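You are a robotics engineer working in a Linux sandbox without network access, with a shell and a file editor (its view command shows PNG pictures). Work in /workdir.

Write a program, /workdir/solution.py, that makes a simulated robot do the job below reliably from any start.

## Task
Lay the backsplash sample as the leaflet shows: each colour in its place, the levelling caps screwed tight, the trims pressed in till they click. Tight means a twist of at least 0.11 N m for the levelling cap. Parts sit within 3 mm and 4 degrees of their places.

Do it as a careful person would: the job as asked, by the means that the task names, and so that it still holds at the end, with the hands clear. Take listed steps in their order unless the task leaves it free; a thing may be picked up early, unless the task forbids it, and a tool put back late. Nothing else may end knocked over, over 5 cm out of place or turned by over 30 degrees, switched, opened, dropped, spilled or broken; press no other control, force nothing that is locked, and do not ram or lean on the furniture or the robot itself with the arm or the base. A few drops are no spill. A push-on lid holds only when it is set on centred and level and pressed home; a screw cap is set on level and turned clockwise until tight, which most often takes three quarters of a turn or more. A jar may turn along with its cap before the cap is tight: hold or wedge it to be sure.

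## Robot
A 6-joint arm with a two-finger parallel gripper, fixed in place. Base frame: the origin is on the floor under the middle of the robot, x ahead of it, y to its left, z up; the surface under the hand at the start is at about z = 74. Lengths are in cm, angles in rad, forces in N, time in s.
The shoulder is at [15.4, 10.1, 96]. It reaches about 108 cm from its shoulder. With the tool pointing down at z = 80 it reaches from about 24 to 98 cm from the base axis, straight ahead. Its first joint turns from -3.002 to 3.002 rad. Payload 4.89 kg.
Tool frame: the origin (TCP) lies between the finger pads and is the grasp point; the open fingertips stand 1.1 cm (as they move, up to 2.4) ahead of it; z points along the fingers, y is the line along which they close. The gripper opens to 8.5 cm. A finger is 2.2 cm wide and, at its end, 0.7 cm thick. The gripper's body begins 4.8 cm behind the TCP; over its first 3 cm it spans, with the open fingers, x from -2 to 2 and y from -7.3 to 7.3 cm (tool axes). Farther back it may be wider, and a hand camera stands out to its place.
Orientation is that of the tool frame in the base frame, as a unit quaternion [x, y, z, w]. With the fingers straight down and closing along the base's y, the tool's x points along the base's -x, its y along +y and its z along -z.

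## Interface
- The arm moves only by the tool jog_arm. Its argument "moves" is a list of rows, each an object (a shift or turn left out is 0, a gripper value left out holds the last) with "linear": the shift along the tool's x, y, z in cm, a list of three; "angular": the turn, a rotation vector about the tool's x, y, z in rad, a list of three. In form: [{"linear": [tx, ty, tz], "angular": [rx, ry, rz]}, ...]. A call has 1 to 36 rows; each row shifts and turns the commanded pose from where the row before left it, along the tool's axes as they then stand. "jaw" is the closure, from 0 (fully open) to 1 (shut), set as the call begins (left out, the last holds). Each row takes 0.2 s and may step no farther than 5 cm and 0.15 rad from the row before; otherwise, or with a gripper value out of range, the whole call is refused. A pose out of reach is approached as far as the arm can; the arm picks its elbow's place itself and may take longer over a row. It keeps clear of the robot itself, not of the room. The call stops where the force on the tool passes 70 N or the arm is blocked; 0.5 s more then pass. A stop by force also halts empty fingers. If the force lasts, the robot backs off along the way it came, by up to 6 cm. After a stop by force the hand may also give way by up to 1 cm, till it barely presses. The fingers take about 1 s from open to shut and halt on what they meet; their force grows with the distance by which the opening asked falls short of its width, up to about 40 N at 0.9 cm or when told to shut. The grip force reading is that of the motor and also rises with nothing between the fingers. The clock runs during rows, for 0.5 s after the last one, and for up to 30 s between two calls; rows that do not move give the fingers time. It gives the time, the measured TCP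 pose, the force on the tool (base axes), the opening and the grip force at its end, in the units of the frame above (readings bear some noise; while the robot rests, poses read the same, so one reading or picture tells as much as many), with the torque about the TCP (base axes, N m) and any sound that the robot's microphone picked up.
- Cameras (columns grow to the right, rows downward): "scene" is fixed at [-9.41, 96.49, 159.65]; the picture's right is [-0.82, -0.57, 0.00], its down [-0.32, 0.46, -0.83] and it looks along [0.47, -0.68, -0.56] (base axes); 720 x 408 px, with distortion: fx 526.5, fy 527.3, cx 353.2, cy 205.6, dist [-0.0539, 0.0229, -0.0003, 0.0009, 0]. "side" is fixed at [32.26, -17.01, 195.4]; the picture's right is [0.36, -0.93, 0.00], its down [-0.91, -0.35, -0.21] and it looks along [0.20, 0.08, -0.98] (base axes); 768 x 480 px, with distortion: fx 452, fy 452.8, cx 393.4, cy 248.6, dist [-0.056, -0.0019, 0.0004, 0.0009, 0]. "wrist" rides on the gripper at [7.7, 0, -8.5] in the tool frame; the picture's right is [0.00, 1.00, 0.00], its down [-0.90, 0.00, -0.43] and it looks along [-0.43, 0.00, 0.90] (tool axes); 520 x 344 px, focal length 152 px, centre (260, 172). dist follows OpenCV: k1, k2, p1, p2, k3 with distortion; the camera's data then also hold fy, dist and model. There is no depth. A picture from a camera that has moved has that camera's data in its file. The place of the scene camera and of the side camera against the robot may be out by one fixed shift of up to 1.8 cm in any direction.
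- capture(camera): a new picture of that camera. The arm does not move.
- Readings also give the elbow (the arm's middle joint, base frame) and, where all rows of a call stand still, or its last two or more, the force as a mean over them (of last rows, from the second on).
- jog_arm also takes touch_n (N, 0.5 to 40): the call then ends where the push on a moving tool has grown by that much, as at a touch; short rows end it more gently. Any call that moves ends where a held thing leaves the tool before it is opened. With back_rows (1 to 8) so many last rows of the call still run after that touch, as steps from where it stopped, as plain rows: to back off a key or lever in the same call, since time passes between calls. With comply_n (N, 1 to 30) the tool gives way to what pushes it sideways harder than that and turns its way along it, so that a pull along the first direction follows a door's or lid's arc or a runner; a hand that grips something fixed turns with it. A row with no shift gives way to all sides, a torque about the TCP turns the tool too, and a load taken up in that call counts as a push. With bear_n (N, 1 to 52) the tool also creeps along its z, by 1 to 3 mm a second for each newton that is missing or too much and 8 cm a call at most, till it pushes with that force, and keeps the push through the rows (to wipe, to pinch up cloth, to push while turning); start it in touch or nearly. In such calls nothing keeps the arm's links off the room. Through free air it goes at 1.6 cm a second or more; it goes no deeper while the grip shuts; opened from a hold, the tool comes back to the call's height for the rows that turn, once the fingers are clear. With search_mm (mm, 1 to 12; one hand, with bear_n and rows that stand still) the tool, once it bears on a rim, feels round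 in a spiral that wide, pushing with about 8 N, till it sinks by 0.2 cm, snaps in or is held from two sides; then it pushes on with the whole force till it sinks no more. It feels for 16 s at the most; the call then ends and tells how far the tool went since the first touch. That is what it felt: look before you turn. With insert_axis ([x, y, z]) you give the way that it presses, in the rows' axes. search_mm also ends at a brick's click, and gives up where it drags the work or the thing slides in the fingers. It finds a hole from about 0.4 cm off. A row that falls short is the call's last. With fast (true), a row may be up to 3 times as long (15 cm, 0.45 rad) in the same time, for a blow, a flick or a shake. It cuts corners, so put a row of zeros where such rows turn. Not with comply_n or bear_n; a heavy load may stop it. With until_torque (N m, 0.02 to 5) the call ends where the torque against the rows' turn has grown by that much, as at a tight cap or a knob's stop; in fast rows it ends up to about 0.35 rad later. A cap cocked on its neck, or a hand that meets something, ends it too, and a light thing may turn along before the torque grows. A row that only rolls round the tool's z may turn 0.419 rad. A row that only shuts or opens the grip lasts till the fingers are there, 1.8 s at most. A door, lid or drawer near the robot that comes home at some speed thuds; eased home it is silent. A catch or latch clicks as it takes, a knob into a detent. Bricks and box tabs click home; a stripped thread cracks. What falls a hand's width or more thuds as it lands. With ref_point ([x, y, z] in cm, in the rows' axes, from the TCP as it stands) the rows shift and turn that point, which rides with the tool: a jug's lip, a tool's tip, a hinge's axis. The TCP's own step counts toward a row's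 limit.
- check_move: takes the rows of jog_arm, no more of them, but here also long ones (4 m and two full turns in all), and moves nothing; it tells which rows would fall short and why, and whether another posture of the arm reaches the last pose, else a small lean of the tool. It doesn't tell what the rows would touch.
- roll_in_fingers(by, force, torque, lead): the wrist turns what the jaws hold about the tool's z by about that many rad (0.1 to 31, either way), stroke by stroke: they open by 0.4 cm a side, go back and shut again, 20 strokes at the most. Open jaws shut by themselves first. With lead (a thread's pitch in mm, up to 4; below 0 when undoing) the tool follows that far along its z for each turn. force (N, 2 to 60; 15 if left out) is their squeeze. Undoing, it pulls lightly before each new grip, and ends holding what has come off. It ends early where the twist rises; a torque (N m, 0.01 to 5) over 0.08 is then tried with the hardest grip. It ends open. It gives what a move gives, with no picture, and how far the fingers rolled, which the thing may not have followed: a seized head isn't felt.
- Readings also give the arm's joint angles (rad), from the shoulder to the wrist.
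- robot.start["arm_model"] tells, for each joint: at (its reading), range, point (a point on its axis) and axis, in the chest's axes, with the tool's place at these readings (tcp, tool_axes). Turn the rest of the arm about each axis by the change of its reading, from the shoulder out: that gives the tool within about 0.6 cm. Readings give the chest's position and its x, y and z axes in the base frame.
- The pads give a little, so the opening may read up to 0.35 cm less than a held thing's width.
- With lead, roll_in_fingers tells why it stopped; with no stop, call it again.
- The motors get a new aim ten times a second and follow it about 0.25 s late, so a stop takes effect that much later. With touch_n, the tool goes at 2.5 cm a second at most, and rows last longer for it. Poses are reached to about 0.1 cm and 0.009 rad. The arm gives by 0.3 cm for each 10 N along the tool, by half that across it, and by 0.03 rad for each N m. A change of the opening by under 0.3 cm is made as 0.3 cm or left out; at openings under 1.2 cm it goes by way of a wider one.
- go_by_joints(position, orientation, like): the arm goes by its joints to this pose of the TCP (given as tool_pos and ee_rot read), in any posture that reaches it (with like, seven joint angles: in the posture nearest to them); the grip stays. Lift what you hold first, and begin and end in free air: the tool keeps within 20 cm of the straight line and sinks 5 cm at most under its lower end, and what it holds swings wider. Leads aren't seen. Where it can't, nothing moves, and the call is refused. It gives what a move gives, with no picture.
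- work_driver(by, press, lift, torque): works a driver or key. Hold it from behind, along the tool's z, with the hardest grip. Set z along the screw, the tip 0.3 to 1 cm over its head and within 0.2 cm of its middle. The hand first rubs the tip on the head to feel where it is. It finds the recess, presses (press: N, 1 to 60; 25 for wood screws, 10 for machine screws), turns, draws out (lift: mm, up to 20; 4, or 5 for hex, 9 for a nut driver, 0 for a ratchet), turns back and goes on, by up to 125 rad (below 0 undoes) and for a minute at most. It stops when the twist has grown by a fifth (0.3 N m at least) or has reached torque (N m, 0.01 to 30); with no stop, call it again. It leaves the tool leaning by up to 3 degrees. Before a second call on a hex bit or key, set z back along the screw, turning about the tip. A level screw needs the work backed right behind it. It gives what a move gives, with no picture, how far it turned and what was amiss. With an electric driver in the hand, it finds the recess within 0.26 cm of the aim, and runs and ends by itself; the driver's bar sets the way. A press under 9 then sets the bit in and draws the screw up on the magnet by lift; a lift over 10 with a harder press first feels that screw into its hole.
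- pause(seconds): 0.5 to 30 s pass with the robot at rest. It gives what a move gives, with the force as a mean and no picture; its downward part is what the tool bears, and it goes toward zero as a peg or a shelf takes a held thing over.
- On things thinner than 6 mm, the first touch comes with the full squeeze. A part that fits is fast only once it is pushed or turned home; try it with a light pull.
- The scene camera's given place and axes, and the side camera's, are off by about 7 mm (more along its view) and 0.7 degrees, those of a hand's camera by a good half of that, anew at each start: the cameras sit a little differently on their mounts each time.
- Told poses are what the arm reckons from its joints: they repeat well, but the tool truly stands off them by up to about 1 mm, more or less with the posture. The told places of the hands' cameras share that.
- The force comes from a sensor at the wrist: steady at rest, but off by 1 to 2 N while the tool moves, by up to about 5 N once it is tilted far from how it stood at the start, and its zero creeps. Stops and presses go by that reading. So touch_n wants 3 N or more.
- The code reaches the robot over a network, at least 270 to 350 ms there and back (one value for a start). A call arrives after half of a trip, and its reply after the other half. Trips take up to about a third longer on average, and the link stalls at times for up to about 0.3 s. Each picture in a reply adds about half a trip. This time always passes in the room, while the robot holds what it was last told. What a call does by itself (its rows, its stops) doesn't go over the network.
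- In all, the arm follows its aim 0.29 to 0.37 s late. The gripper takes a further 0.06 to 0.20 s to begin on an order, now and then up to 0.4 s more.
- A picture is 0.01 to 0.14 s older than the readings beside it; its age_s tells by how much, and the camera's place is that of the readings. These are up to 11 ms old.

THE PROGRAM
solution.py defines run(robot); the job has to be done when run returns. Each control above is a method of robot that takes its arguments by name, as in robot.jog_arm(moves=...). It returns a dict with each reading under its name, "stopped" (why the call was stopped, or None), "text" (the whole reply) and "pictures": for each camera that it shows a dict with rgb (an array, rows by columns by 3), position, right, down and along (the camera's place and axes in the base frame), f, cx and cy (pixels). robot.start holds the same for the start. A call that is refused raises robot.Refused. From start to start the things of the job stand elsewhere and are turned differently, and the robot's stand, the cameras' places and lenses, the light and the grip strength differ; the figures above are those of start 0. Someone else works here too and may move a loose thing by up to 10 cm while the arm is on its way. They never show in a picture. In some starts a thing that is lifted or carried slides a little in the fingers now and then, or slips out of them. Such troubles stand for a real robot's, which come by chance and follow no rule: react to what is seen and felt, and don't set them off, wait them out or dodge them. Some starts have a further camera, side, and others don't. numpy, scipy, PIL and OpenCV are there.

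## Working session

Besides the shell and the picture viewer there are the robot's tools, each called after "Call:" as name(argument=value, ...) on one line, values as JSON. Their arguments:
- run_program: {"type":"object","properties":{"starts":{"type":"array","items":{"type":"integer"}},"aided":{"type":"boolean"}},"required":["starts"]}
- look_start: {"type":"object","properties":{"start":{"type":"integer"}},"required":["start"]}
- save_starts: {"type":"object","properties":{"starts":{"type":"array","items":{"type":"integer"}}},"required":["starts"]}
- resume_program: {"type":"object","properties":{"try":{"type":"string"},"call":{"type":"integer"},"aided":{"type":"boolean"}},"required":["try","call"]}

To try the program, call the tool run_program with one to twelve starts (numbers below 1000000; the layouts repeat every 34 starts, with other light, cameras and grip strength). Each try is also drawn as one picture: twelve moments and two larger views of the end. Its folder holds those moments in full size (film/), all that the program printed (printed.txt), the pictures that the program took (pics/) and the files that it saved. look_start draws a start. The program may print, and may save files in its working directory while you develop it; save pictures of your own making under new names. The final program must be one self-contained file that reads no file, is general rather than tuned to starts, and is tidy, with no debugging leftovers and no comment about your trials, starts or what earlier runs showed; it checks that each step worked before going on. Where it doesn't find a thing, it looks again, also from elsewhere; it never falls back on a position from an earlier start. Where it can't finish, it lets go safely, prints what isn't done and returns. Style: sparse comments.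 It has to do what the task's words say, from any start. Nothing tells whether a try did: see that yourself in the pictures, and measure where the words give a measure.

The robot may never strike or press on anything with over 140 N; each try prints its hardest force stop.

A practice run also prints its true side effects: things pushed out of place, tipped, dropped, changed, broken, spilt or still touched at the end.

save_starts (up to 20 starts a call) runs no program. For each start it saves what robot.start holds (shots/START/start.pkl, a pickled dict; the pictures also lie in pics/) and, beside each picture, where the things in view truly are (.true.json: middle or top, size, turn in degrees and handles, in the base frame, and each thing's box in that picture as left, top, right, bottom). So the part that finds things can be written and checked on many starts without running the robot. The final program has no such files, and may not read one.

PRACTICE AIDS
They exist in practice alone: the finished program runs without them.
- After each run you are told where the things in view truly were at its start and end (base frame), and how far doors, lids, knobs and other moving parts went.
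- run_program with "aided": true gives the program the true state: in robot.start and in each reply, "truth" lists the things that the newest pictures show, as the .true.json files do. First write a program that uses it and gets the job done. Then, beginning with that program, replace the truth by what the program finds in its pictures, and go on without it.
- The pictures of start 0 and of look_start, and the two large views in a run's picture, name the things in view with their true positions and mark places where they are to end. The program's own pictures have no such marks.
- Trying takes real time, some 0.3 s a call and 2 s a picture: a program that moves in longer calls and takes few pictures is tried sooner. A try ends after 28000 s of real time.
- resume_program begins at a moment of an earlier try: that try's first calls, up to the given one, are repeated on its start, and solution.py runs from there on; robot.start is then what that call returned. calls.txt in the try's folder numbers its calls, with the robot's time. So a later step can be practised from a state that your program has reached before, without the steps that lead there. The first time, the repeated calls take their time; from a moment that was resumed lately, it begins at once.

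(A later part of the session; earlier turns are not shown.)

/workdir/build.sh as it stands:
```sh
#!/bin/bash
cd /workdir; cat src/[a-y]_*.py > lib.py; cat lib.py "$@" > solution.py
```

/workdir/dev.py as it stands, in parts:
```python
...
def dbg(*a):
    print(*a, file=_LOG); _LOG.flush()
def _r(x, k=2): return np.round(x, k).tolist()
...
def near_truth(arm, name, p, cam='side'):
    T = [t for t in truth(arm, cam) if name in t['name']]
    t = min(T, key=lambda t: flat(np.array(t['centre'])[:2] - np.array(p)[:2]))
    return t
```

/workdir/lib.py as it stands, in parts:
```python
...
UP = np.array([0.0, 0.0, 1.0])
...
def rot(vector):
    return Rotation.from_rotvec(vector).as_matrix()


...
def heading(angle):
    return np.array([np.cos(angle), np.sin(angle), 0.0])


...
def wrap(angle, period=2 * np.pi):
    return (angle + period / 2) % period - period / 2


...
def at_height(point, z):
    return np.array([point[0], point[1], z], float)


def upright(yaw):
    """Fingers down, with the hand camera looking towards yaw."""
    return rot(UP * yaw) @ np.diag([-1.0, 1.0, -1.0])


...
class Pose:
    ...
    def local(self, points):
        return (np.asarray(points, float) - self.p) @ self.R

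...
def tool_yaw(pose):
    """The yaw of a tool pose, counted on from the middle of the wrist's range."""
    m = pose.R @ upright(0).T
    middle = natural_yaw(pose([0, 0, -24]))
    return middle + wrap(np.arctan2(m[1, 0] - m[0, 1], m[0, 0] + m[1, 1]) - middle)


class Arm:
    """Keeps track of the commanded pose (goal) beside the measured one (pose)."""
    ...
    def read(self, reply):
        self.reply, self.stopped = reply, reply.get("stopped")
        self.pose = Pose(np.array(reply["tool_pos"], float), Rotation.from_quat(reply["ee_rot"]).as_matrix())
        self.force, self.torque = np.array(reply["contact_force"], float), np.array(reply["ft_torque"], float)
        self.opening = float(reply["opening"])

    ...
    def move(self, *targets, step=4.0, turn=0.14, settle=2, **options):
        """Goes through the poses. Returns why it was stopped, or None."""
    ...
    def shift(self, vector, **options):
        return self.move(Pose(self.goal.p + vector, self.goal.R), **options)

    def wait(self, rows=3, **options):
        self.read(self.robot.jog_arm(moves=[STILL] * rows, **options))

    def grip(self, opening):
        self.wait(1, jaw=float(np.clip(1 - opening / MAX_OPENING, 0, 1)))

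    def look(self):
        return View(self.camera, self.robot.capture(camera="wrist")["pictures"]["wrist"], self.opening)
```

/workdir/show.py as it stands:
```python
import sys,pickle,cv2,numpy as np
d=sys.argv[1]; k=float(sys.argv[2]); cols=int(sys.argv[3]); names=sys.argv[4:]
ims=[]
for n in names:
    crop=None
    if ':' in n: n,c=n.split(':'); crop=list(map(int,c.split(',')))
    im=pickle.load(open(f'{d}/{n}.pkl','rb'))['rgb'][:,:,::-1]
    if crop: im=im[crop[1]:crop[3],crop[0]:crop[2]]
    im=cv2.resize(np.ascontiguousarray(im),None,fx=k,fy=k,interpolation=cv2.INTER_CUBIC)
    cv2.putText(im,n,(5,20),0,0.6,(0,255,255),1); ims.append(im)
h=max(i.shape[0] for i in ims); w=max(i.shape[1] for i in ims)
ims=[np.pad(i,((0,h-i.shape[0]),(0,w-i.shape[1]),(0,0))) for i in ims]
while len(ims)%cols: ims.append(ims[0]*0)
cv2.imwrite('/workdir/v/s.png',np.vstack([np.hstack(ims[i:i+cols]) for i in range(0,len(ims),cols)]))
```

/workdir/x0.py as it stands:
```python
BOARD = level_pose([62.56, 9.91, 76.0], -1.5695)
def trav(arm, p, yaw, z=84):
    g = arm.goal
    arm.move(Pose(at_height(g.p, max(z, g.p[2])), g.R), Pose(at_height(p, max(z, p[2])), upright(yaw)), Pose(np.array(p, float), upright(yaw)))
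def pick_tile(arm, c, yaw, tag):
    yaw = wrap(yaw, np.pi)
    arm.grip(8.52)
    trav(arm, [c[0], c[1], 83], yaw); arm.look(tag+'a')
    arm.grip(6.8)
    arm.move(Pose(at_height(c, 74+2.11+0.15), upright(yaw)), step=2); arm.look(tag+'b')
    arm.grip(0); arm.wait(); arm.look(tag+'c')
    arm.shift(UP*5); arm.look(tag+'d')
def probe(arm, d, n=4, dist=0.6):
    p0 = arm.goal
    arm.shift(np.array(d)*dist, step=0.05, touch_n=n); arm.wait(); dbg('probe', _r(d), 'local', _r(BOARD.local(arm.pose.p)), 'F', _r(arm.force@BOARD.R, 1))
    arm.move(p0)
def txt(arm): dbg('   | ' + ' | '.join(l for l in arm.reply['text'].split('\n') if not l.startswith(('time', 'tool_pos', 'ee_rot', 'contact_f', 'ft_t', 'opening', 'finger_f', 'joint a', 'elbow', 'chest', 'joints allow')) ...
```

```bash
cd /workdir && d=$(ls -d runs/* | tail -1); grep -v '^  c' $d/log.txt | cut -c1-420; tail -32 $d/log.txt | grep '^  c' | grep -v PIC| cut -c1-200; python3 show.py $d 3 3 cb:170,110,350,280 cc:170,110,350,280 cd:170,110,350,280 ce:170,110,350,280 cf:170,110,350,280 ca2:170,110,350,280
```

```text
down [-0.04, 0.03, 2.27]
cap opening 2.49
cap down [5.18, 2.72, 1.96] [-0.4, 0.7, 0.4]
   | mean force: [-0.27, 0.72, 0.46]
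   | mean force: [-0.17, 0.83, 0.2] | fingers rolled: 1.606 | strokes: 2
cap [5.17, 2.72, 1.91] yaw -2.13 op 3.72 {'name': 'levelling cap', 'centre': [65.3, 4.7, 79.2], 'size': [3.6, 3.6, 2.7], 'yaw': -73.0, 'tilt': 0, 'foot_top_z': [77.8, 80.5]}
   | mean force: [0.08, 0.44, 0.02] | fingers rolled: 1.606 | strokes: 2
cap [5.18, 2.72, 1.84] yaw -2.68 op 3.72 {'name': 'levelling cap', 'centre': [65.3, 4.7, 79.1], 'size': [3.6, 3.6, 2.7], 'yaw': -166.0, 'tilt': 0, 'foot_top_z': [77.7, 80.4]}
   | mean force: [-0.31, 0.43, 0.11] | fingers rolled: 1.606 | strokes: 2
cap [5.2, 2.68, 1.71] yaw -2.19 op 3.72 {'name': 'levelling cap', 'centre': [65.3, 4.7, 79.0], 'size': [3.6, 3.6, 2.7], 'yaw': 101.0, 'tilt': 0, 'foot_top_z': [77.7, 80.4]}
   | mean force: [-0.01, 0.27, 0.17] | fingers rolled: 1.606 | strokes: 3
cap [5.16, 2.69, 1.66] yaw -1.68 op 3.63 {'name': 'levelling cap', 'centre': [65.3, 4.7, 78.9], 'size': [3.6, 3.6, 2.7], 'yaw': 9.0, 'tilt': 0, 'foot_top_z': [77.6, 80.3]}
   | mean force: [-0.18, 0.22, 0.11] | fingers rolled: 1.606 | strokes: 2
cap [5.14, 2.69, 1.6] yaw -2.24 op 3.63 {'name': 'levelling cap', 'centre': [65.3, 4.7, 78.9], 'size': [3.6, 3.6, 2.7], 'yaw': -83.0, 'tilt': 0, 'foot_top_z': [77.5, 80.2]}
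  c25 t44 _run_code<_run_module_as_main p [53.74, -20.74, 77.29] y-1.569 F [-0.1, 0.7, 0.1] T [-0.1, -0.01, 0.01] op 5.01/0  
  c27 t47 grip<_run_code p [53.73, -20.73, 77.3] y-1.569 F [0.1, 0.5, 0.4] T [-0.08, 0.03, 0.0] op 2.49/42  
  c28 t48 _run_code<_run_module_as_main p [53.73, -20.73, 77.3] y-1.569 F [0.1, 0.7, 0.4] T [-0.11, 0.01, 0.01] op 2.49/42  
  c29 t50 _run_code<_run_module_as_main p [53.71, -20.72, 82.3] y-1.569 F [0.2, 0.6, 0.2] T [-0.1, 0.03, 0.0] op 2.49/42  
  c31 t54 trav<_run_code p [65.3, 4.72, 82.62] y-1.569 F [-0.3, 0.6, 0.4] T [-0.1, -0.04, 0.0] op 2.49/42  
  c33 t58 _run_code<_run_module_as_main p [65.29, 4.73, 81.2] y-1.569 F [-0.3, 1.0, 0.5] T [-0.05, 0.0, 0.03] op 2.43/41 stopped in row 16: the force on the tool changed by as much  
  c34 t60 _run_code<_run_module_as_main p [65.29, 4.73, 81.21] y-1.569 F [-0.4, 0.7, 0.4] T [-0.06, -0.02, 0.02] op 2.43/42  
  c36 t75 _run_code<_run_module_as_main p [65.29, 4.74, 81.16] y-2.127 F [-0.1, 1.0, 0.2] T [-0.15, -0.01, 0.01] op 3.72/0  
  c38 t90 _run_code<_run_module_as_main p [65.29, 4.73, 81.09] y-2.684 F [0.8, 0.4, 0.2] T [-0.06, 0.12, 0.01] op 3.72/0  
  c40 t113 _run_code<_run_module_as_main p [65.25, 4.71, 80.96] y-2.192 F [-0.5, 0.3, 0.1] T [-0.04, -0.07, 0.0] op 3.72/0  
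  c42 t136 _run_code<_run_module_as_main p [65.26, 4.75, 80.91] y-1.677 F [-0.2, 0.0, 0.4] T [-0.01, -0.01, 0.0] op 3.63/0  
  c44 t152 _run_code<_run_module_as_main p [65.26, 4.77, 80.85] y-2.239 F [0.0, 0.0, 0.0] T [0.0, 0.01, 0.0] op 3.63/0  
  c46 t155 _run_code<_run_module_as_main p [65.23, 4.77, 85.87] y-2.239 F [-0.6, 0.5, -0.3] T [-0.08, -0.08, -0.02] op 3.63/0  
```

View /workdir/v/s.png

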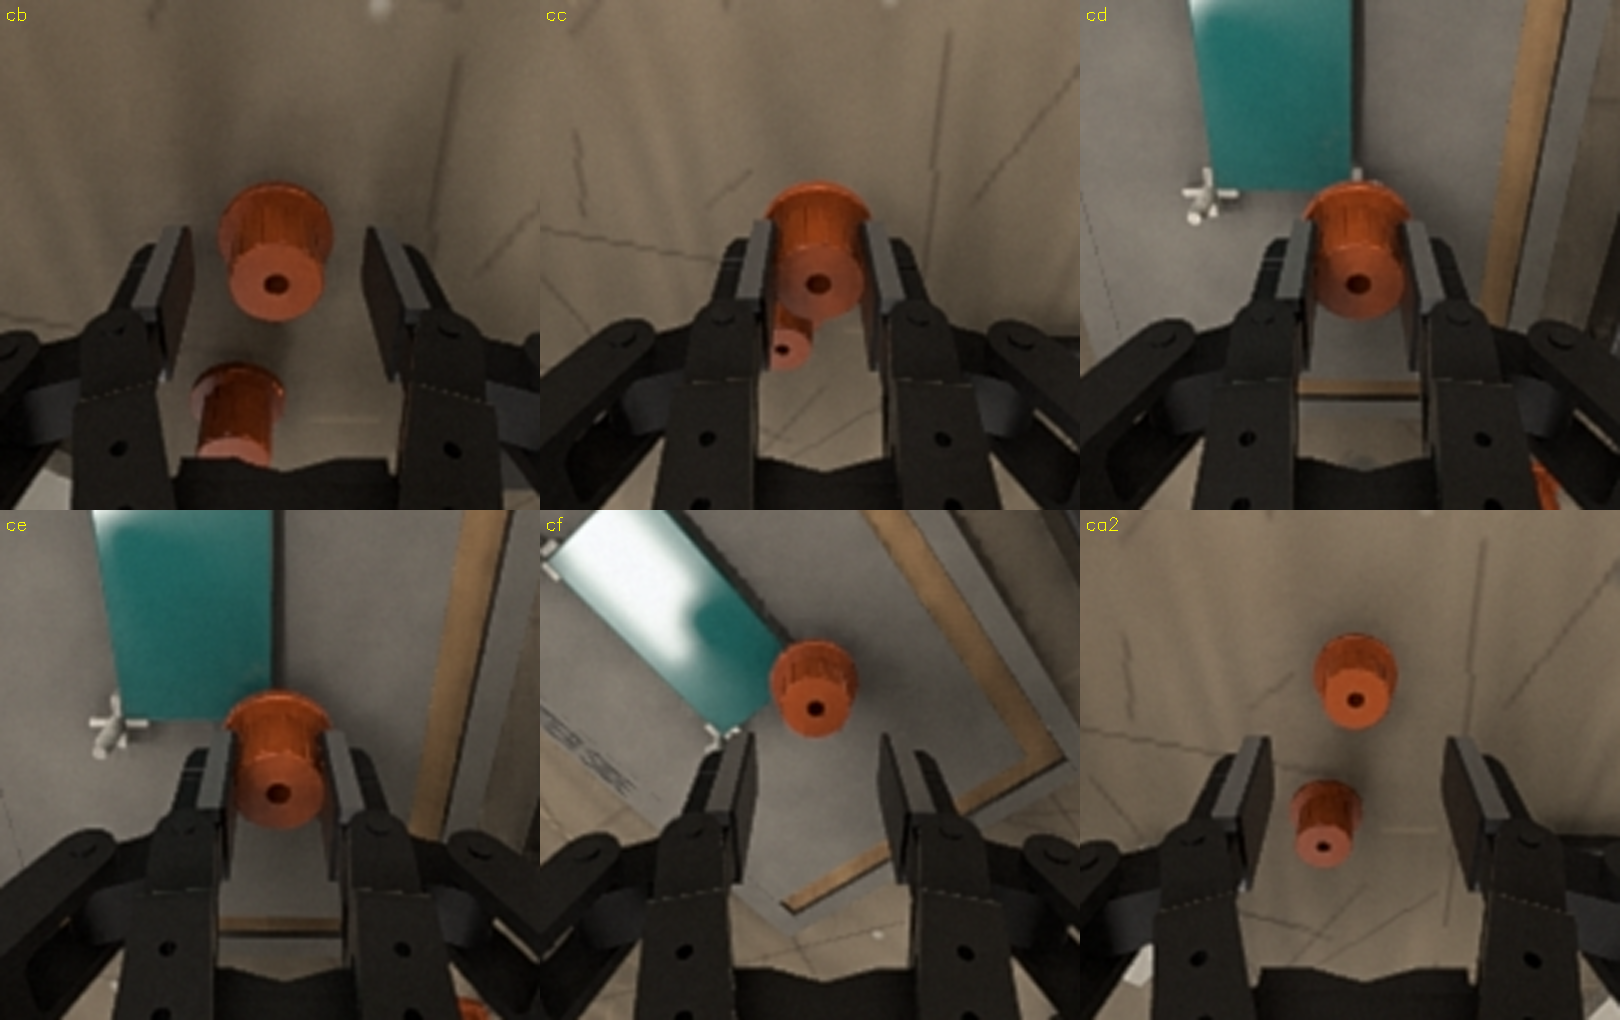

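```bash
cd /workdir
cat > x3.py <<'E'
def drag(arm, c, top, yaw, name):
    arm.grip(0); trav(arm, [c[0], c[1], top+2.39+0.5], yaw)
    arm.shift(-UP*0.9, step=0.1, touch_n=3); f0 = arm.force*0
    arm.shift(-UP*0.3)
    out = []
    for k in range(4):
        arm.shift(heading(yaw)*0.3, step=0.05, settle=0); out.append(_r(arm.force@rot(UP*yaw), 1))
    arm.shift(UP*2); dbg('drag', name, out, 'free', _r(arm.force@rot(UP*yaw), 1), near_truth(arm, name, c))
def topple(arm, t, a, press, yaw):
    c = np.array(t['centre'], float); d = heading(yaw)
    A = at_height(c + 1.25*d, 74)
    def tool(phi, less):
        r = np.hypot(a, 1.4) - less; ang = phi - np.arctan2(a, 1.4)
        return Pose(A + r*(np.sin(ang)*d + np.cos(ang)*UP) + 1.08*d + UP*2.39, upright(yaw))
    arm.grip(0); p = tool(0, 0); trav(arm, p.p + UP*0.5, yaw)
    arm.shift(-UP*0.9, step=0.1, touch_n=3); dbg('top', _r(arm.pose.p - p.p))
    out = []
    for ph in range(0, 90, 15):
        arm.move(*[tool(np.radians(ph+k), press if ph+k < 68 else 0) for k in (3, 6, 9, 12, 15)], settle=0); out.append(_r((arm.force@rot(UP*yaw))[[0, 2]], 1))
        if ph in (30, 45, 60): arm.look()
    arm.shift(d*0.7); arm.shift(UP*4); dbg('topple', a, out, near_truth(arm, 'short', c))
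def run(robot):
    arm = Arm(robot); U, V = BOARD.R[:, 0], BOARD.R[:, 1]
    drag(arm, [47.1, 33], 75, 0, 'tile')
    drag(arm, [69, -30.8], 75.4, 0, 'short')
    for a in (0.7, 0.4, 1.0):
        t = near_truth(arm, 'short', [69, -30.8])
        if t['tilt'] < 45: break
        topple(arm, t, a, 0.2, wrap(np.radians(t['yaw']), np.pi) if t['yaw'] < 0 else np.radians(t['yaw'])-np.pi)
    yaw = BOARD.yaw
    pick_tile(arm, [42, -10], np.radians(5), 't1')
    trav(arm, BOARD([0, 0, 2.26+3.2]), yaw)
    arm.move(Pose(BOARD([0, 0, 2.26+1.1]), upright(yaw)), step=1)
    arm.shift(-UP*1.4, step=0.1, touch_n=10); arm.wait(); dbg('down', _r(BOARD.local(arm.pose.p)))
    if BOARD.local(arm.pose.p)[2] > 2.6:
        arm.wait(4, bear_n=10, search_mm=3); txt(arm); arm.goal = arm.pose
    arm.grip(5.8); arm.shift(UP*5); arm.grip(8.52)
    c = [53.7, -20.7]
    trav(arm, [c[0], c[1], 83], yaw); arm.grip(5); c = near_truth(arm, 'cap', c)['centre'][:2]; trav(arm, [c[0], c[1], 83], yaw)
    arm.move(Pose(at_height(c, 74+2.35+0.9), upright(yaw))); arm.grip(0); arm.wait(); arm.shift(UP*5)
    h = 2.35+0.9
    trav(arm, BOARD([5.25, 2.75, h+3.3]), yaw)
    arm.shift(-UP*2.6, step=0.1, touch_n=4); arm.wait(); dbg('cap down', _r(BOARD.local(arm.pose.p)-[0, 0, h]), _r(arm.force))
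    for tq in (0.15, 0.15, 0.15, 0.2, 0.3, 0.45, 0.7):
        arm.read(robot.roll_in_fingers(by=25 if tq == 0.15 else 3, force=20, torque=tq, lead=3)); arm.goal = arm.pose; dbg('torque', tq); txt(arm)
        dbg('cap', _r(BOARD.local(arm.pose.p)-[0, 0, h]), 'yaw', round(tool_yaw(arm.pose), 2), 'op', arm.opening, near_truth(arm, 'cap', BOARD.p, 'wrist'))
    arm.shift(UP*5); arm.look('cf')
E
./build.sh dev.py x0.py x3.py && python3 -c "import solution" && rm -f log.txt
```

```text
(no output)
```

Call:
run_program(starts=[1], aided=true)

```text
start 1: the program ran to its end; ended at 350 s after 113 calls; force stops 0; side effects: none; picture: runs/010_start1/film.png
truly, at the start (base frame, cm): backsplash tile middle [54.5, 50.3, 74.5], turned 168.0 degrees; backsplash tile middle [66.0, 34.2, 74.5], turned 171.0 degrees; backsplash tile middle [88.5, 51.0, 74.5], turned -13.0 degrees; backsplash tile middle [41.9, -35.4, 74.5], turned -127.0 degrees; backsplash tile middle [72.9, 45.9, 74.5], turned 59.0 degrees; backsplash tile middle [47.1, 33.0, 74.5], turned 87.0 degrees; backsplash tile middle [59.0, 61.9, 74.5], turned 149.0 degrees; backsplash tile middle [42.0, -10.0, 74.5], turned 5.0 degrees; backsplash tile middle [73.7, -44.1, 74.5], turned 162.0 degrees; levelling cap middle [76.0, -16.4, 75.3], turned -15.0 degrees; levelling cap middle [52.3, -28.1, 75.3], turned 127.0 degrees; levelling cap middle [82.4, -7.8, 75.3], turned 141.0 degrees; levelling cap middle [53.7, -20.7, 75.3], turned 22.0 degrees; long trim middle [77.5, 11.1, 75.2], turned -90.0 degrees; short trim middle [69.0, -30.8, 74.7], turned 89.0 degrees; short trim middle [89.8, -26.4, 74.7], turned 35.0 degrees
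truly, at the end (base frame, cm): backsplash tile middle [54.5, 50.3, 74.5], turned 168.0 degrees; backsplash tile middle [66.0, 34.2, 74.5], turned 171.0 degrees; backsplash tile middle [88.5, 51.0, 74.5], turned -13.0 degrees; backsplash tile middle [41.9, -35.4, 74.5], turned -127.0 degrees; backsplash tile middle [72.9, 45.9, 74.5], turned 59.0 degrees; backsplash tile middle [48.3, 33.0, 74.5], turned 87.0 degrees; backsplash tile middle [59.0, 61.9, 74.5], turned 149.0 degrees; backsplash tile middle [62.6, 9.9, 76.5], turned -90.0 degrees; backsplash tile middle [73.7, -44.1, 74.5], turned 162.0 degrees; levelling cap middle [76.0, -16.4, 75.3], turned -15.0 degrees; levelling cap middle [52.3, -28.1, 75.3], turned 127.0 degrees; levelling cap middle [82.4, -7.8, 75.3], turned 141.0 degrees; levelling cap middle [65.3, 4.7, 78.3], turned -3.0 degrees; long trim middle [77.5, 11.1, 75.2], turned -90.0 degrees; short trim middle [70.2, -31.0, 74.7], turned 89.0 degrees; short trim middle [89.8, -26.4, 74.7], turned 35.0 degrees
```

```bash
cd /workdir; d=$(ls -d runs/* | tail -1); grep -v '^  c' $d/log.txt | sed "s/'size': [^]]*], //; s/'name': //" | cut -c1-420
```

```text
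drag tile [[-4.1, -0.6, 8.9], [-4.2, 0.4, 8.8], [-5.2, 0.6, 8.6], [-4.4, 0.6, 8.1]] free [0.1, 0.1, 0.1] {'backsplash tile', 'centre': [48.3, 33.0, 74.5], 'yaw': 87.0, 'tilt': 0, 'foot_top_z': [74.0, 75.0]}
drag short [[-4.5, -0.1, 6.9], [-5.0, 0.1, 7.1], [-4.9, 0.4, 7.0], [-4.2, 1.6, 5.7]] free [-0.4, 0.6, -0.3] {'short trim', 'centre': [70.2, -30.8, 74.7], 'yaw': 89.0, 'tilt': 90, 'foot_top_z': [74.0, 75.4]}
top [-0.01, 0.05, 0.01]
topple 0.7 [[-0.6, 0.3], [0.0, 0.4], [-0.5, -0.4], [-1.1, 0.0], [-0.4, 0.2], [-0.7, 0.3]] {'short trim', 'centre': [70.2, -30.9, 74.7], 'yaw': 89.0, 'tilt': 90, 'foot_top_z': [74.0, 75.4]}
top [0.01, 0.01, -0.01]
topple 0.4 [[-1.5, 3.2], [-0.4, 1.5], [-0.1, 0.5], [-0.4, 0.3], [-0.5, 0.1], [-1.0, 0.2]] {'short trim', 'centre': [70.2, -31.0, 74.7], 'yaw': 89.0, 'tilt': 90, 'foot_top_z': [74.0, 75.4]}
top [-0.01, 0.03, 0.02]
topple 1.0 [[-0.2, 0.0], [-0.6, 0.3], [-0.6, 0.2], [-0.7, 0.0], [-0.3, 0.1], [-0.9, 0.3]] {'short trim', 'centre': [70.2, -31.0, 74.7], 'yaw': 89.0, 'tilt': 90, 'foot_top_z': [74.0, 75.4]}
down [-0.02, 0.05, 2.27]
cap down [5.16, 2.71, 1.95] [-2.5, 2.2, 1.0]
torque 0.15
   | mean force: [-0.2, 0.23, 0.1] | fingers rolled: 16.93 | strokes: 6
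cap [5.19, 2.67, 1.18] yaw -2.79 op 3.72 {'levelling cap', 'centre': [65.3, 4.7, 78.4], 'yaw': 126.0, 'tilt': 0, 'foot_top_z': [77.1, 79.8]}
torque 0.15
   | mean force: [0.0, 0.33, 0.09] | fingers rolled: 1.798 | strokes: 3 | stopped: the twist at the wrist rose to the torque asked for
cap [5.22, 2.73, 1.07] yaw -0.68 op 3.63 {'levelling cap', 'centre': [65.3, 4.7, 78.3], 'yaw': 7.0, 'tilt': 0, 'foot_top_z': [77.0, 79.7]}
torque 0.15
   | mean force: [0.06, 0.67, 0.1] | fingers rolled: 0.0 | strokes: 2 | stopped: the twist at the wrist rose to the torque asked for
cap [5.22, 2.73, 1.09] yaw -0.69 op 3.63 {'levelling cap', 'centre': [65.3, 4.7, 78.3], 'yaw': 7.0, 'tilt': 0, 'foot_top_z': [77.0, 79.7]}
torque 0.2
   | mean force: [0.06, 0.35, 0.21] | fingers rolled: 0.0 | strokes: 2 | stopped: the twist at the wrist rose to the torque asked for
cap [5.22, 2.74, 1.1] yaw -0.69 op 3.63 {'levelling cap', 'centre': [65.3, 4.7, 78.3], 'yaw': 7.0, 'tilt': 0, 'foot_top_z': [77.0, 79.7]}
torque 0.3
   | mean force: [0.01, 0.26, 0.57] | fingers rolled: 0.0 | strokes: 2 | stopped: the twist at the wrist rose to the torque asked for
cap [5.22, 2.73, 1.11] yaw -0.71 op 3.63 {'levelling cap', 'centre': [65.3, 4.7, 78.3], 'yaw': 6.0, 'tilt': 0, 'foot_top_z': [77.0, 79.7]}
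torque 0.45
   | mean force: [0.12, 0.27, 0.38] | fingers rolled: 0.0 | strokes: 2 | stopped: the twist at the wrist rose to the torque asked for
cap [5.23, 2.73, 1.12] yaw -0.78 op 3.63 {'levelling cap', 'centre': [65.3, 4.7, 78.3], 'yaw': 3.0, 'tilt': 0, 'foot_top_z': [77.0, 79.7]}
torque 0.7
   | mean force: [0.33, 0.01, 0.06] | fingers rolled: 2.286 | strokes: 4 | stopped: it turns too hard, or the strokes slip, at about 0.60 N m
cap [5.21, 2.71, 1.07] yaw -1.51 op 3.63 {'levelling cap', 'centre': [65.3, 4.7, 78.3], 'yaw': -3.0, 'tilt': 0, 'foot_top_z': [77.0, 79.7]}
```

```bash
cd /workdir
cat > x4.py <<'E'
def topple(arm, t, a, F, yaw):
    c = np.array(t['centre'], float); d = heading(yaw)
    A = at_height(c + 1.25*d, 74)
    def tool(phi, F):
        r = np.hypot(a, 1.4); ang = phi - np.arctan2(a, 1.4)
        return Pose(A + (r-0.015*F)*np.sin(ang)*d + (r-0.03*F)*np.cos(ang)*UP + 1.08*d + UP*2.39, upright(yaw))
    arm.grip(0); p = tool(0, 0); trav(arm, p.p + UP*0.5, yaw)
    arm.shift(-UP*0.9, step=0.1, touch_n=3); dbg('top', _r(arm.pose.p - p.p))
    arm.move(tool(0, F), step=0.1); out = [_r((arm.force@rot(UP*yaw))[[0, 2]], 1)]
    for ph in range(0, 90, 15):
        arm.move(*[tool(np.radians(ph+k), np.interp(ph+k, [55, 75], [F, 0])) for k in (3, 6, 9, 12, 15)], settle=0); out.append(_r((arm.force@rot(UP*yaw))[[0, 2]], 1))
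        if ph in (15, 30, 45, 60): arm.look()
    arm.shift(d*0.7); arm.shift(UP*4); dbg('topple', a, out, near_truth(arm, 'short', c))
def insert(arm, name, c, yaw, place, pyaw):
    arm.grip(3.5); trav(arm, [c[0], c[1], 83], yaw); arm.look(name+'a')
    h = 2.41+1.65
    arm.move(Pose(at_height(c, 74+h), upright(yaw)), step=2); arm.grip(0); arm.wait(); f = arm.force; arm.shift(UP*4); arm.wait(6); dbg('held', arm.opening, _r(arm.reply['mean force']), _r(f)); arm.look(name+'b')
    trav(arm, BOARD(np.array(place)+[0, 0, h+1.5]), pyaw, 85); arm.look(name+'c')
    arm.shift(-UP*2.4, step=0.1, touch_n=5); arm.wait(); dbg('down', _r(BOARD.local(arm.pose.p)-[0, 0, h]), _r(arm.force@BOARD.R), _r(arm.torque@BOARD.R)); txt(arm); arm.look(name+'d')
    if BOARD.local(arm.pose.p)[2]-h > -0.2:
        arm.wait(4, bear_n=10, search_mm=3); txt(arm); arm.goal = arm.pose;  dbg('searched', _r(BOARD.local(arm.pose.p)-[0, 0, h]))
    for k in range(8):
        arm.shift(-UP*0.2, step=0.1); dbg('press', _r(BOARD.local(arm.pose.p)-[0, 0, h]), _r(arm.force@BOARD.R, 1)); txt(arm)
        if arm.force[2] > 45: break
    arm.grip(2.5); arm.shift(UP*5); dbg(near_truth(arm, name, BOARD(place))); arm.look(name+'e')
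def run(robot):
    arm = Arm(robot); U, V = BOARD.R[:, 0], BOARD.R[:, 1]
    for a in (0.7, 0.4, 1.0):
        t = near_truth(arm, 'short', [69, -30.8])
        if t['tilt'] < 45: break
        topple(arm, t, a, 15, wrap(np.radians(t['yaw']), np.pi) if t['yaw'] < 0 else np.radians(t['yaw'])-np.pi)
    insert(arm, 'long', [77.5, 11.1], -np.pi/2, [0, 8.81, 0], BOARD.yaw)
    t = near_truth(arm, 'short', [69, -30.8])
    if t['tilt'] < 45:
        insert(arm, 'short', t['centre'], wrap(np.radians(t['yaw']+90), np.pi), [16.31, 0, 0], BOARD.yaw+np.pi/2)
E
./build.sh dev.py x0.py x4.py && python3 -c "import solution" && rm -f log.txt
```

```text
(no output)
```

Call:
run_program(starts=[1], aided=true)

```text
start 1: the program ran to its end; ended at 147 s after 82 calls; force stops 0; side effects: none; picture: runs/011_start1/film.png
truly, at the start (base frame, cm): backsplash tile middle [54.5, 50.3, 74.5], turned 168.0 degrees; backsplash tile middle [66.0, 34.2, 74.5], turned 171.0 degrees; backsplash tile middle [88.5, 51.0, 74.5], turned -13.0 degrees; backsplash tile middle [41.9, -35.4, 74.5], turned -127.0 degrees; backsplash tile middle [72.9, 45.9, 74.5], turned 59.0 degrees; backsplash tile middle [47.1, 33.0, 74.5], turned 87.0 degrees; backsplash tile middle [59.0, 61.9, 74.5], turned 149.0 degrees; backsplash tile middle [42.0, -10.0, 74.5], turned 5.0 degrees; backsplash tile middle [73.7, -44.1, 74.5], turned 162.0 degrees; levelling cap middle [76.0, -16.4, 75.3], turned -15.0 degrees; levelling cap middle [52.3, -28.1, 75.3], turned 127.0 degrees; levelling cap middle [82.4, -7.8, 75.3], turned 141.0 degrees; levelling cap middle [53.7, -20.7, 75.3], turned 22.0 degrees; long trim middle [77.5, 11.1, 75.2], turned -90.0 degrees; short trim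 middle [69.0, -30.8, 74.7], turned 89.0 degrees; short trim middle [89.8, -26.4, 74.7], turned 35.0 degrees
truly, at the end (base frame, cm): backsplash tile middle [54.5, 50.3, 74.5], turned 168.0 degrees; backsplash tile middle [66.0, 34.2, 74.5], turned 171.0 degrees; backsplash tile middle [88.5, 51.0, 74.5], turned -13.0 degrees; backsplash tile middle [41.9, -35.4, 74.5], turned -127.0 degrees; backsplash tile middle [72.9, 45.9, 74.5], turned 59.0 degrees; backsplash tile middle [47.1, 33.0, 74.5], turned 87.0 degrees; backsplash tile middle [59.0, 61.9, 74.5], turned 149.0 degrees; backsplash tile middle [42.0, -10.0, 74.5], turned 5.0 degrees; backsplash tile middle [73.7, -44.1, 74.5], turned 162.0 degrees; levelling cap middle [76.0, -16.4, 75.3], turned -15.0 degrees; levelling cap middle [52.3, -28.1, 75.3], turned 127.0 degrees; levelling cap middle [82.4, -7.8, 75.3], turned 141.0 degrees; levelling cap middle [53.7, -20.7, 75.3], turned 22.0 degrees; long trim middle [71.0, 10.2, 76.8], turned -89.0 degrees; short trim middle [69.1, -32.9, 74.7], turned 89.0 degrees; short trim middle [89.8, -26.4, 74.7], turned 35.0 degrees
```

```bash
cd /workdir; d=$(ls -d runs/* | tail -1); grep -v '^  c' $d/log.txt | sed "s/'size': [^]]*], //; s/'name': //" | cut -c1-320
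```

```text
top [0.01, 0.03, 0.01]
topple 0.7 [[-5.0, 9.4], [-2.1, 9.0], [-0.2, 7.6], [-0.7, 0.3], [-0.5, -0.2], [-0.3, -0.4], [-0.7, 0.1]] {'short trim', 'centre': [69.0, -31.0, 74.7], 'yaw': 89.0, 'tilt': 90, 'foot_top_z': [74.0, 75.4]}
top [-0.04, 0.01, 0.01]
topple 0.4 [[-1.8, 8.5], [-0.4, 8.0], [1.9, 6.7], [-0.2, 0.4], [-0.4, -0.1], [-0.3, 0.2], [-0.6, 0.2]] {'short trim', 'centre': [69.1, -31.0, 74.7], 'yaw': 89.0, 'tilt': 90, 'foot_top_z': [74.0, 75.4]}
top [0.01, 0.07, 0.01]
topple 1.0 [[-5.5, 9.3], [-4.7, 6.0], [-3.3, 3.9], [-3.5, 4.1], [-3.7, 4.8], [-2.5, 3.1], [-2.5, 12.0]] {'short trim', 'centre': [69.1, -32.9, 74.7], 'yaw': 89.0, 'tilt': 90, 'foot_top_z': [74.0, 75.4]}
held 1.41 [0.0, 0.11, -2.35] [-0.2, 0.4, 0.5]
down [0.01, 8.83, -0.1] [-0.4, 1.0, -2.7] [0.11, -0.11, -0.15]
   | mean force: [0.75, 0.42, -2.5]
   | mean force: [0.06, 1.74, 5.18] | the tool went since the first touch: [-0.42, 0.17, -0.09]
searched [-0.16, 8.46, -0.53]
press [-0.16, 8.46, -0.53] [-7.6, -6.7, 10.4]
   | mean force: [-7.01, 7.95, 10.05]
press [-0.16, 8.48, -0.53] [-8.4, -8.3, 14.6]
   | mean force: [-8.11, 8.02, 14.5]
press [-0.16, 8.47, -0.54] [-6.6, -7.7, 18.6]
   | mean force: [-7.67, 6.47, 18.42]
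press [-0.16, 8.48, -0.55] [-6.4, -8.6, 22.8]
   | mean force: [-8.67, 6.66, 22.56]
press [-0.23, 8.44, -0.64] [-10.0, -9.7, 25.4]
   | mean force: [-9.88, 10.22, 25.23] | heard: snap
press [-0.23, 8.44, -0.64] [-10.0, -12.3, 32.5]
   | mean force: [-11.71, 10.1, 31.81]
press [-0.23, 8.44, -0.64] [-10.2, -13.0, 36.4]
   | mean force: [-13.01, 10.14, 36.3]
press [-0.23, 8.44, -0.64] [-10.0, -14.9, 40.7]
   | mean force: [-14.46, 10.14, 40.69]
{'long trim', 'centre': [71.0, 10.2, 76.8], 'yaw': -89.0, 'tilt': 0, 'foot_top_z': [75.5, 78.0]}
```

```bash
cd /workdir && python3 show.py runs/011_start1 1.6 4 p0:130,100,390,290 p1:130,100,390,290 p4:130,100,390,290 p5:130,100,390,290 longa:130,0,390,290 longc:130,0,390,290 longd:130,0,390,290 longe:130,0,390,290; grep -A14 'longc' runs/011_start1/log.txt | grep '^  c' | cut -c1-250
```

```text
  c65 PIC longc insert<run
  c66 t106 insert<_run_code p [71.34, 9.91, 79.96] y-1.576 F [0.3, 0.6, -2.5] T [-0.12, -0.06, -0.05] op 1.41/42 stopped in row 19: the force on the tool changed by as much  
  c67 t107 insert<_run_code p [71.39, 9.91, 79.96] y-1.571 F [1.0, 0.4, -2.7] T [-0.11, -0.11, -0.15] op 1.41/42  
  c68 PIC longd insert<run
  c69 t125 insert<_run_code p [71.02, 10.08, 79.53] y-1.501 F [-6.2, 8.2, 5.8] T [0.04, 0.09, -1.05] op 1.47/41  
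  c70 t127 insert<_run_code p [71.02, 10.08, 79.53] y-1.501 F [-6.7, 7.6, 10.4] T [0.06, 0.2, -1.1] op 1.47/42  
  c71 t129 insert<_run_code p [71.04, 10.08, 79.53] y-1.501 F [-8.3, 8.4, 14.6] T [0.06, 0.18, -1.05] op 1.47/42  
```

View /workdir/v/s.png

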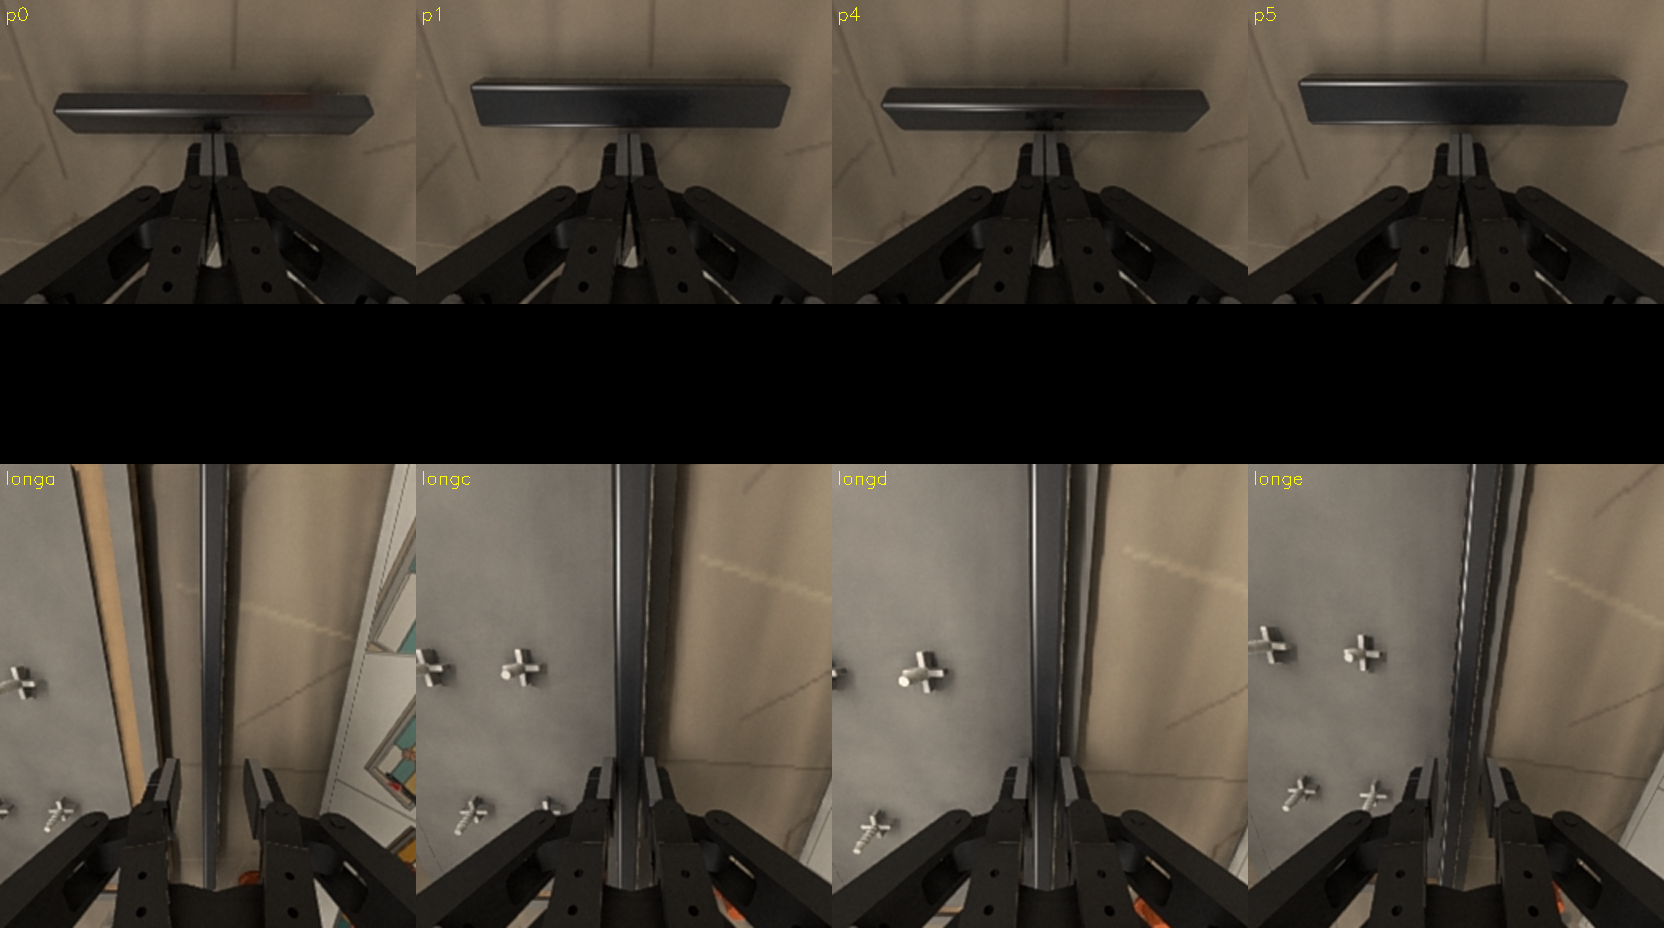

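```bash
cd /workdir && cat > x5.py <<'E'
def topple(arm, t, a, F, yaw, fine):
    c = np.array(t['centre'], float); d = heading(yaw)
    A = at_height(c + 1.25*d, 74)
    def tool(phi, F):
        r = np.hypot(a, 1.4); ang = phi - np.arctan2(a, 1.4)
        return Pose(A + (r-0.015*F)*np.sin(ang)*d + (r-0.03*F)*np.cos(ang)*UP + 1.08*d + UP*2.39, upright(yaw))
    arm.grip(0); p = tool(0, 0); trav(arm, p.p + UP*0.5, yaw)
    arm.shift(-UP*0.9, step=0.1, touch_n=3)
    arm.move(tool(0, F), step=0.1, settle=0)
    if fine:
        for ph in range(10, 70, 5):
            arm.move(*[tool(np.radians(ph-k), F) for k in (2.5, 0)], settle=1); f = arm.force@rot(UP*yaw); q = (arm.pose.p - A)@rot(UP*yaw) - [1.08, 0, 2.39]
            t = near_truth(arm, 'short', c, 'wrist'); dbg(ph, 'P', _r(q[[0, 2]]), 'F', _r(f[[0, 2]], 1), 'tilt', t['tilt'], 'c', _r(((t['centre']-A)@rot(UP*yaw))[[0, 2]]), t['foot_top_z'])
            if f[2] < 1.5: break
    else:
        arm.move(*[tool(np.radians(ph), np.interp(ph, [60, 80], [F, 0])) for ph in range(6, 91, 6)], settle=0)
    arm.shift(d*0.7); arm.shift(UP*4); dbg('topple', a, near_truth(arm, 'short', c))
def run(robot):
    arm = Arm(robot); U, V = BOARD.R[:, 0], BOARD.R[:, 1]
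    for a, fine in ((0.7, True), (0.7, False), (0.85, False)):
        t = near_truth(arm, 'short', [69, -30.8])
        if abs(t['tilt']-90) > 45: break
        topple(arm, t, a, 15, wrap(np.radians(t['yaw']), np.pi) if t['yaw'] < 0 else np.radians(t['yaw'])-np.pi, fine)
    trav(arm, BOARD([0, 8.81, 2.39+0.5]), BOARD.yaw); arm.shift(-UP*0.8, step=0.1, touch_n=3); dbg('finger in groove', _r(BOARD.local(arm.pose.p)))
    for d in (V, -V): probe(arm, d, 4, 1.0)
    c = [77.5, 11.1]; yaw = -np.pi/2; arm.shift(UP*4)
    arm.grip(3.5); trav(arm, [c[0], c[1], 83], yaw)
    h = 2.41+1.65
    arm.move(Pose(at_height(c, 74+h), upright(yaw)), step=2); arm.grip(0); arm.shift(UP*4)
    trav(arm, BOARD([0, 8.81, h+1.0]), BOARD.yaw, 85)
    for depth in (0.12, 0.35):
        arm.move(Pose(BOARD([0, 8.81, h-depth]), upright(BOARD.yaw)), step=0.1, touch_n=8); dbg('depth', _r(BOARD.local(arm.pose.p)-[0, 0, h]), arm.stopped)
        for d in (V, -V, U, -U): probe(arm, d, 4, 1.0)
    arm.move(Pose(BOARD([0, 8.81, h-0.3]), upright(BOARD.yaw)))
    for k in range(8):
        arm.shift(-UP*0.2, step=0.1); dbg('press', _r(BOARD.local(arm.pose.p)-[0, 0, h]), _r(arm.force@BOARD.R, 1), arm.reply.get('heard'))
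        if arm.force[2] > 35: break
    arm.grip(2.5); arm.shift(UP*5); dbg(near_truth(arm, 'long', BOARD.p)); arm.look('e')
E
./build.sh dev.py x0.py x5.py && python3 -c "import solution" && rm -f log.txt
```

```text
(no output)
```

Call:
run_program(starts=[1], aided=true)

```text
start 1: the program ran to its end; ended at 168 s after 90 calls; force stops 0; side effects: none; picture: runs/012_start1/film.png
truly, at the start (base frame, cm): backsplash tile middle [54.5, 50.3, 74.5], turned 168.0 degrees; backsplash tile middle [66.0, 34.2, 74.5], turned 171.0 degrees; backsplash tile middle [88.5, 51.0, 74.5], turned -13.0 degrees; backsplash tile middle [41.9, -35.4, 74.5], turned -127.0 degrees; backsplash tile middle [72.9, 45.9, 74.5], turned 59.0 degrees; backsplash tile middle [47.1, 33.0, 74.5], turned 87.0 degrees; backsplash tile middle [59.0, 61.9, 74.5], turned 149.0 degrees; backsplash tile middle [42.0, -10.0, 74.5], turned 5.0 degrees; backsplash tile middle [73.7, -44.1, 74.5], turned 162.0 degrees; levelling cap middle [76.0, -16.4, 75.3], turned -15.0 degrees; levelling cap middle [52.3, -28.1, 75.3], turned 127.0 degrees; levelling cap middle [82.4, -7.8, 75.3], turned 141.0 degrees; levelling cap middle [53.7, -20.7, 75.3], turned 22.0 degrees; long trim middle [77.5, 11.1, 75.2], turned -90.0 degrees; short trim middle [69.0, -30.8, 74.7], turned 89.0 degrees; short trim middle [89.8, -26.4, 74.7], turned 35.0 degrees
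truly, at the end (base frame, cm): backsplash tile middle [54.5, 50.3, 74.5], turned 168.0 degrees; backsplash tile middle [66.0, 34.2, 74.5], turned 171.0 degrees; backsplash tile middle [88.5, 51.0, 74.5], turned -13.0 degrees; backsplash tile middle [41.9, -35.4, 74.5], turned -127.0 degrees; backsplash tile middle [72.9, 45.9, 74.5], turned 59.0 degrees; backsplash tile middle [47.1, 33.0, 74.5], turned 87.0 degrees; backsplash tile middle [59.0, 61.9, 74.5], turned 149.0 degrees; backsplash tile middle [42.0, -10.0, 74.5], turned 5.0 degrees; backsplash tile middle [73.7, -44.1, 74.5], turned 162.0 degrees; levelling cap middle [76.0, -16.4, 75.3], turned -15.0 degrees; levelling cap middle [52.3, -28.1, 75.3], turned 127.0 degrees; levelling cap middle [82.4, -7.8, 75.3], turned 141.0 degrees; levelling cap middle [53.7, -20.7, 75.3], turned 22.0 degrees; long trim middle [71.4, 10.0, 76.8], turned -90.0 degrees; short trim middle [69.1, -31.5, 74.7], turned 89.0 degrees; short trim middle [89.8, -26.4, 74.7], turned 35.0 degrees
```

```bash
cd /workdir; d=$(ls -d runs/* | tail -1); grep -v '^  c' $d/log.txt | sed "s/'size': [^]]*], //; s/'name': //" | cut -c1-320
```

```text
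10 P [-0.42, 1.48] F [-2.9, 8.5] tilt 79 c [-1.05, 0.9] [74.0, 75.8]
15 P [-0.27, 1.52] F [-1.9, 8.7] tilt 73 c [-0.95, 1.0] [73.9, 76.0]
20 P [-0.05, 1.52] F [-0.5, 7.7] tilt 64 c [-0.85, 1.1] [73.9, 76.3]
25 P [0.03, 1.52] F [0.0, 7.6] tilt 61 c [-0.75, 1.1] [73.9, 76.4]
30 P [0.11, 1.08] F [-0.1, 0.3] tilt 90 c [-1.15, 0.7] [74.0, 75.4]
topple 0.7 {'short trim', 'centre': [69.0, -30.9, 74.7], 'yaw': 89.0, 'tilt': 90, 'foot_top_z': [74.0, 75.4]}
topple 0.7 {'short trim', 'centre': [69.0, -31.1, 74.7], 'yaw': 89.0, 'tilt': 90, 'foot_top_z': [74.0, 75.4]}
topple 0.85 {'short trim', 'centre': [69.1, -31.5, 74.7], 'yaw': 89.0, 'tilt': 90, 'foot_top_z': [74.0, 75.4]}
finger in groove [-0.01, 8.79, 2.14]
probe [1.0, 0.0, 0.0] local [0.01, 9.02, 2.11] F [-0.5, -0.5, -0.2]
probe [-1.0, -0.0, -0.0] local [0.01, 8.76, 2.12] F [-0.2, 0.4, -0.1]
depth [-0.04, 8.74, -0.02] None
probe [1.0, 0.0, 0.0] local [-0.04, 9.71, 4.09] F [0.2, -0.0, -1.9]
probe [-1.0, -0.0, -0.0] local [-0.07, 7.8, 4.06] F [0.2, 0.5, -0.5]
probe [0.0, -1.0, 0.0] local [0.1, 8.78, 4.05] F [-0.1, -0.3, -2.0]
probe [-0.0, 1.0, -0.0] local [-0.25, 8.81, 4.09] F [-0.3, 0.0, -1.9]
depth [-0.04, 8.83, -0.28] None
probe [1.0, 0.0, 0.0] local [-0.04, 8.93, 3.78] F [-1.1, -0.7, -2.0]
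probe [-1.0, -0.0, -0.0] local [-0.02, 8.84, 3.73] F [-0.4, -0.1, -2.1]
probe [0.0, -1.0, 0.0] local [0.02, 8.85, 3.76] F [-0.9, -0.1, -2.1]
probe [-0.0, 1.0, -0.0] local [-0.08, 8.84, 3.74] F [0.5, -0.2, -2.4]
press [-0.03, 8.8, -0.38] [-0.1, 0.3, 5.1] None
press [-0.03, 8.84, -0.39] [-1.6, -1.0, 10.6] None
press [-0.01, 8.85, -0.39] [-0.0, -2.3, 12.2] None
press [-0.01, 8.85, -0.4] [-0.4, -3.1, 15.6] None
press [-0.01, 8.86, -0.41] [-0.4, -6.5, 21.8] None
press [-0.01, 8.86, -0.42] [-0.7, -6.3, 25.3] None
press [-0.03, 8.84, -0.5] [-0.1, -7.5, 27.9] snap
press [-0.03, 8.84, -0.51] [0.1, -8.7, 32.3] None
{'long trim', 'centre': [71.4, 10.0, 76.8], 'yaw': -90.0, 'tilt': 0, 'foot_top_z': [75.5, 78.0]}
```

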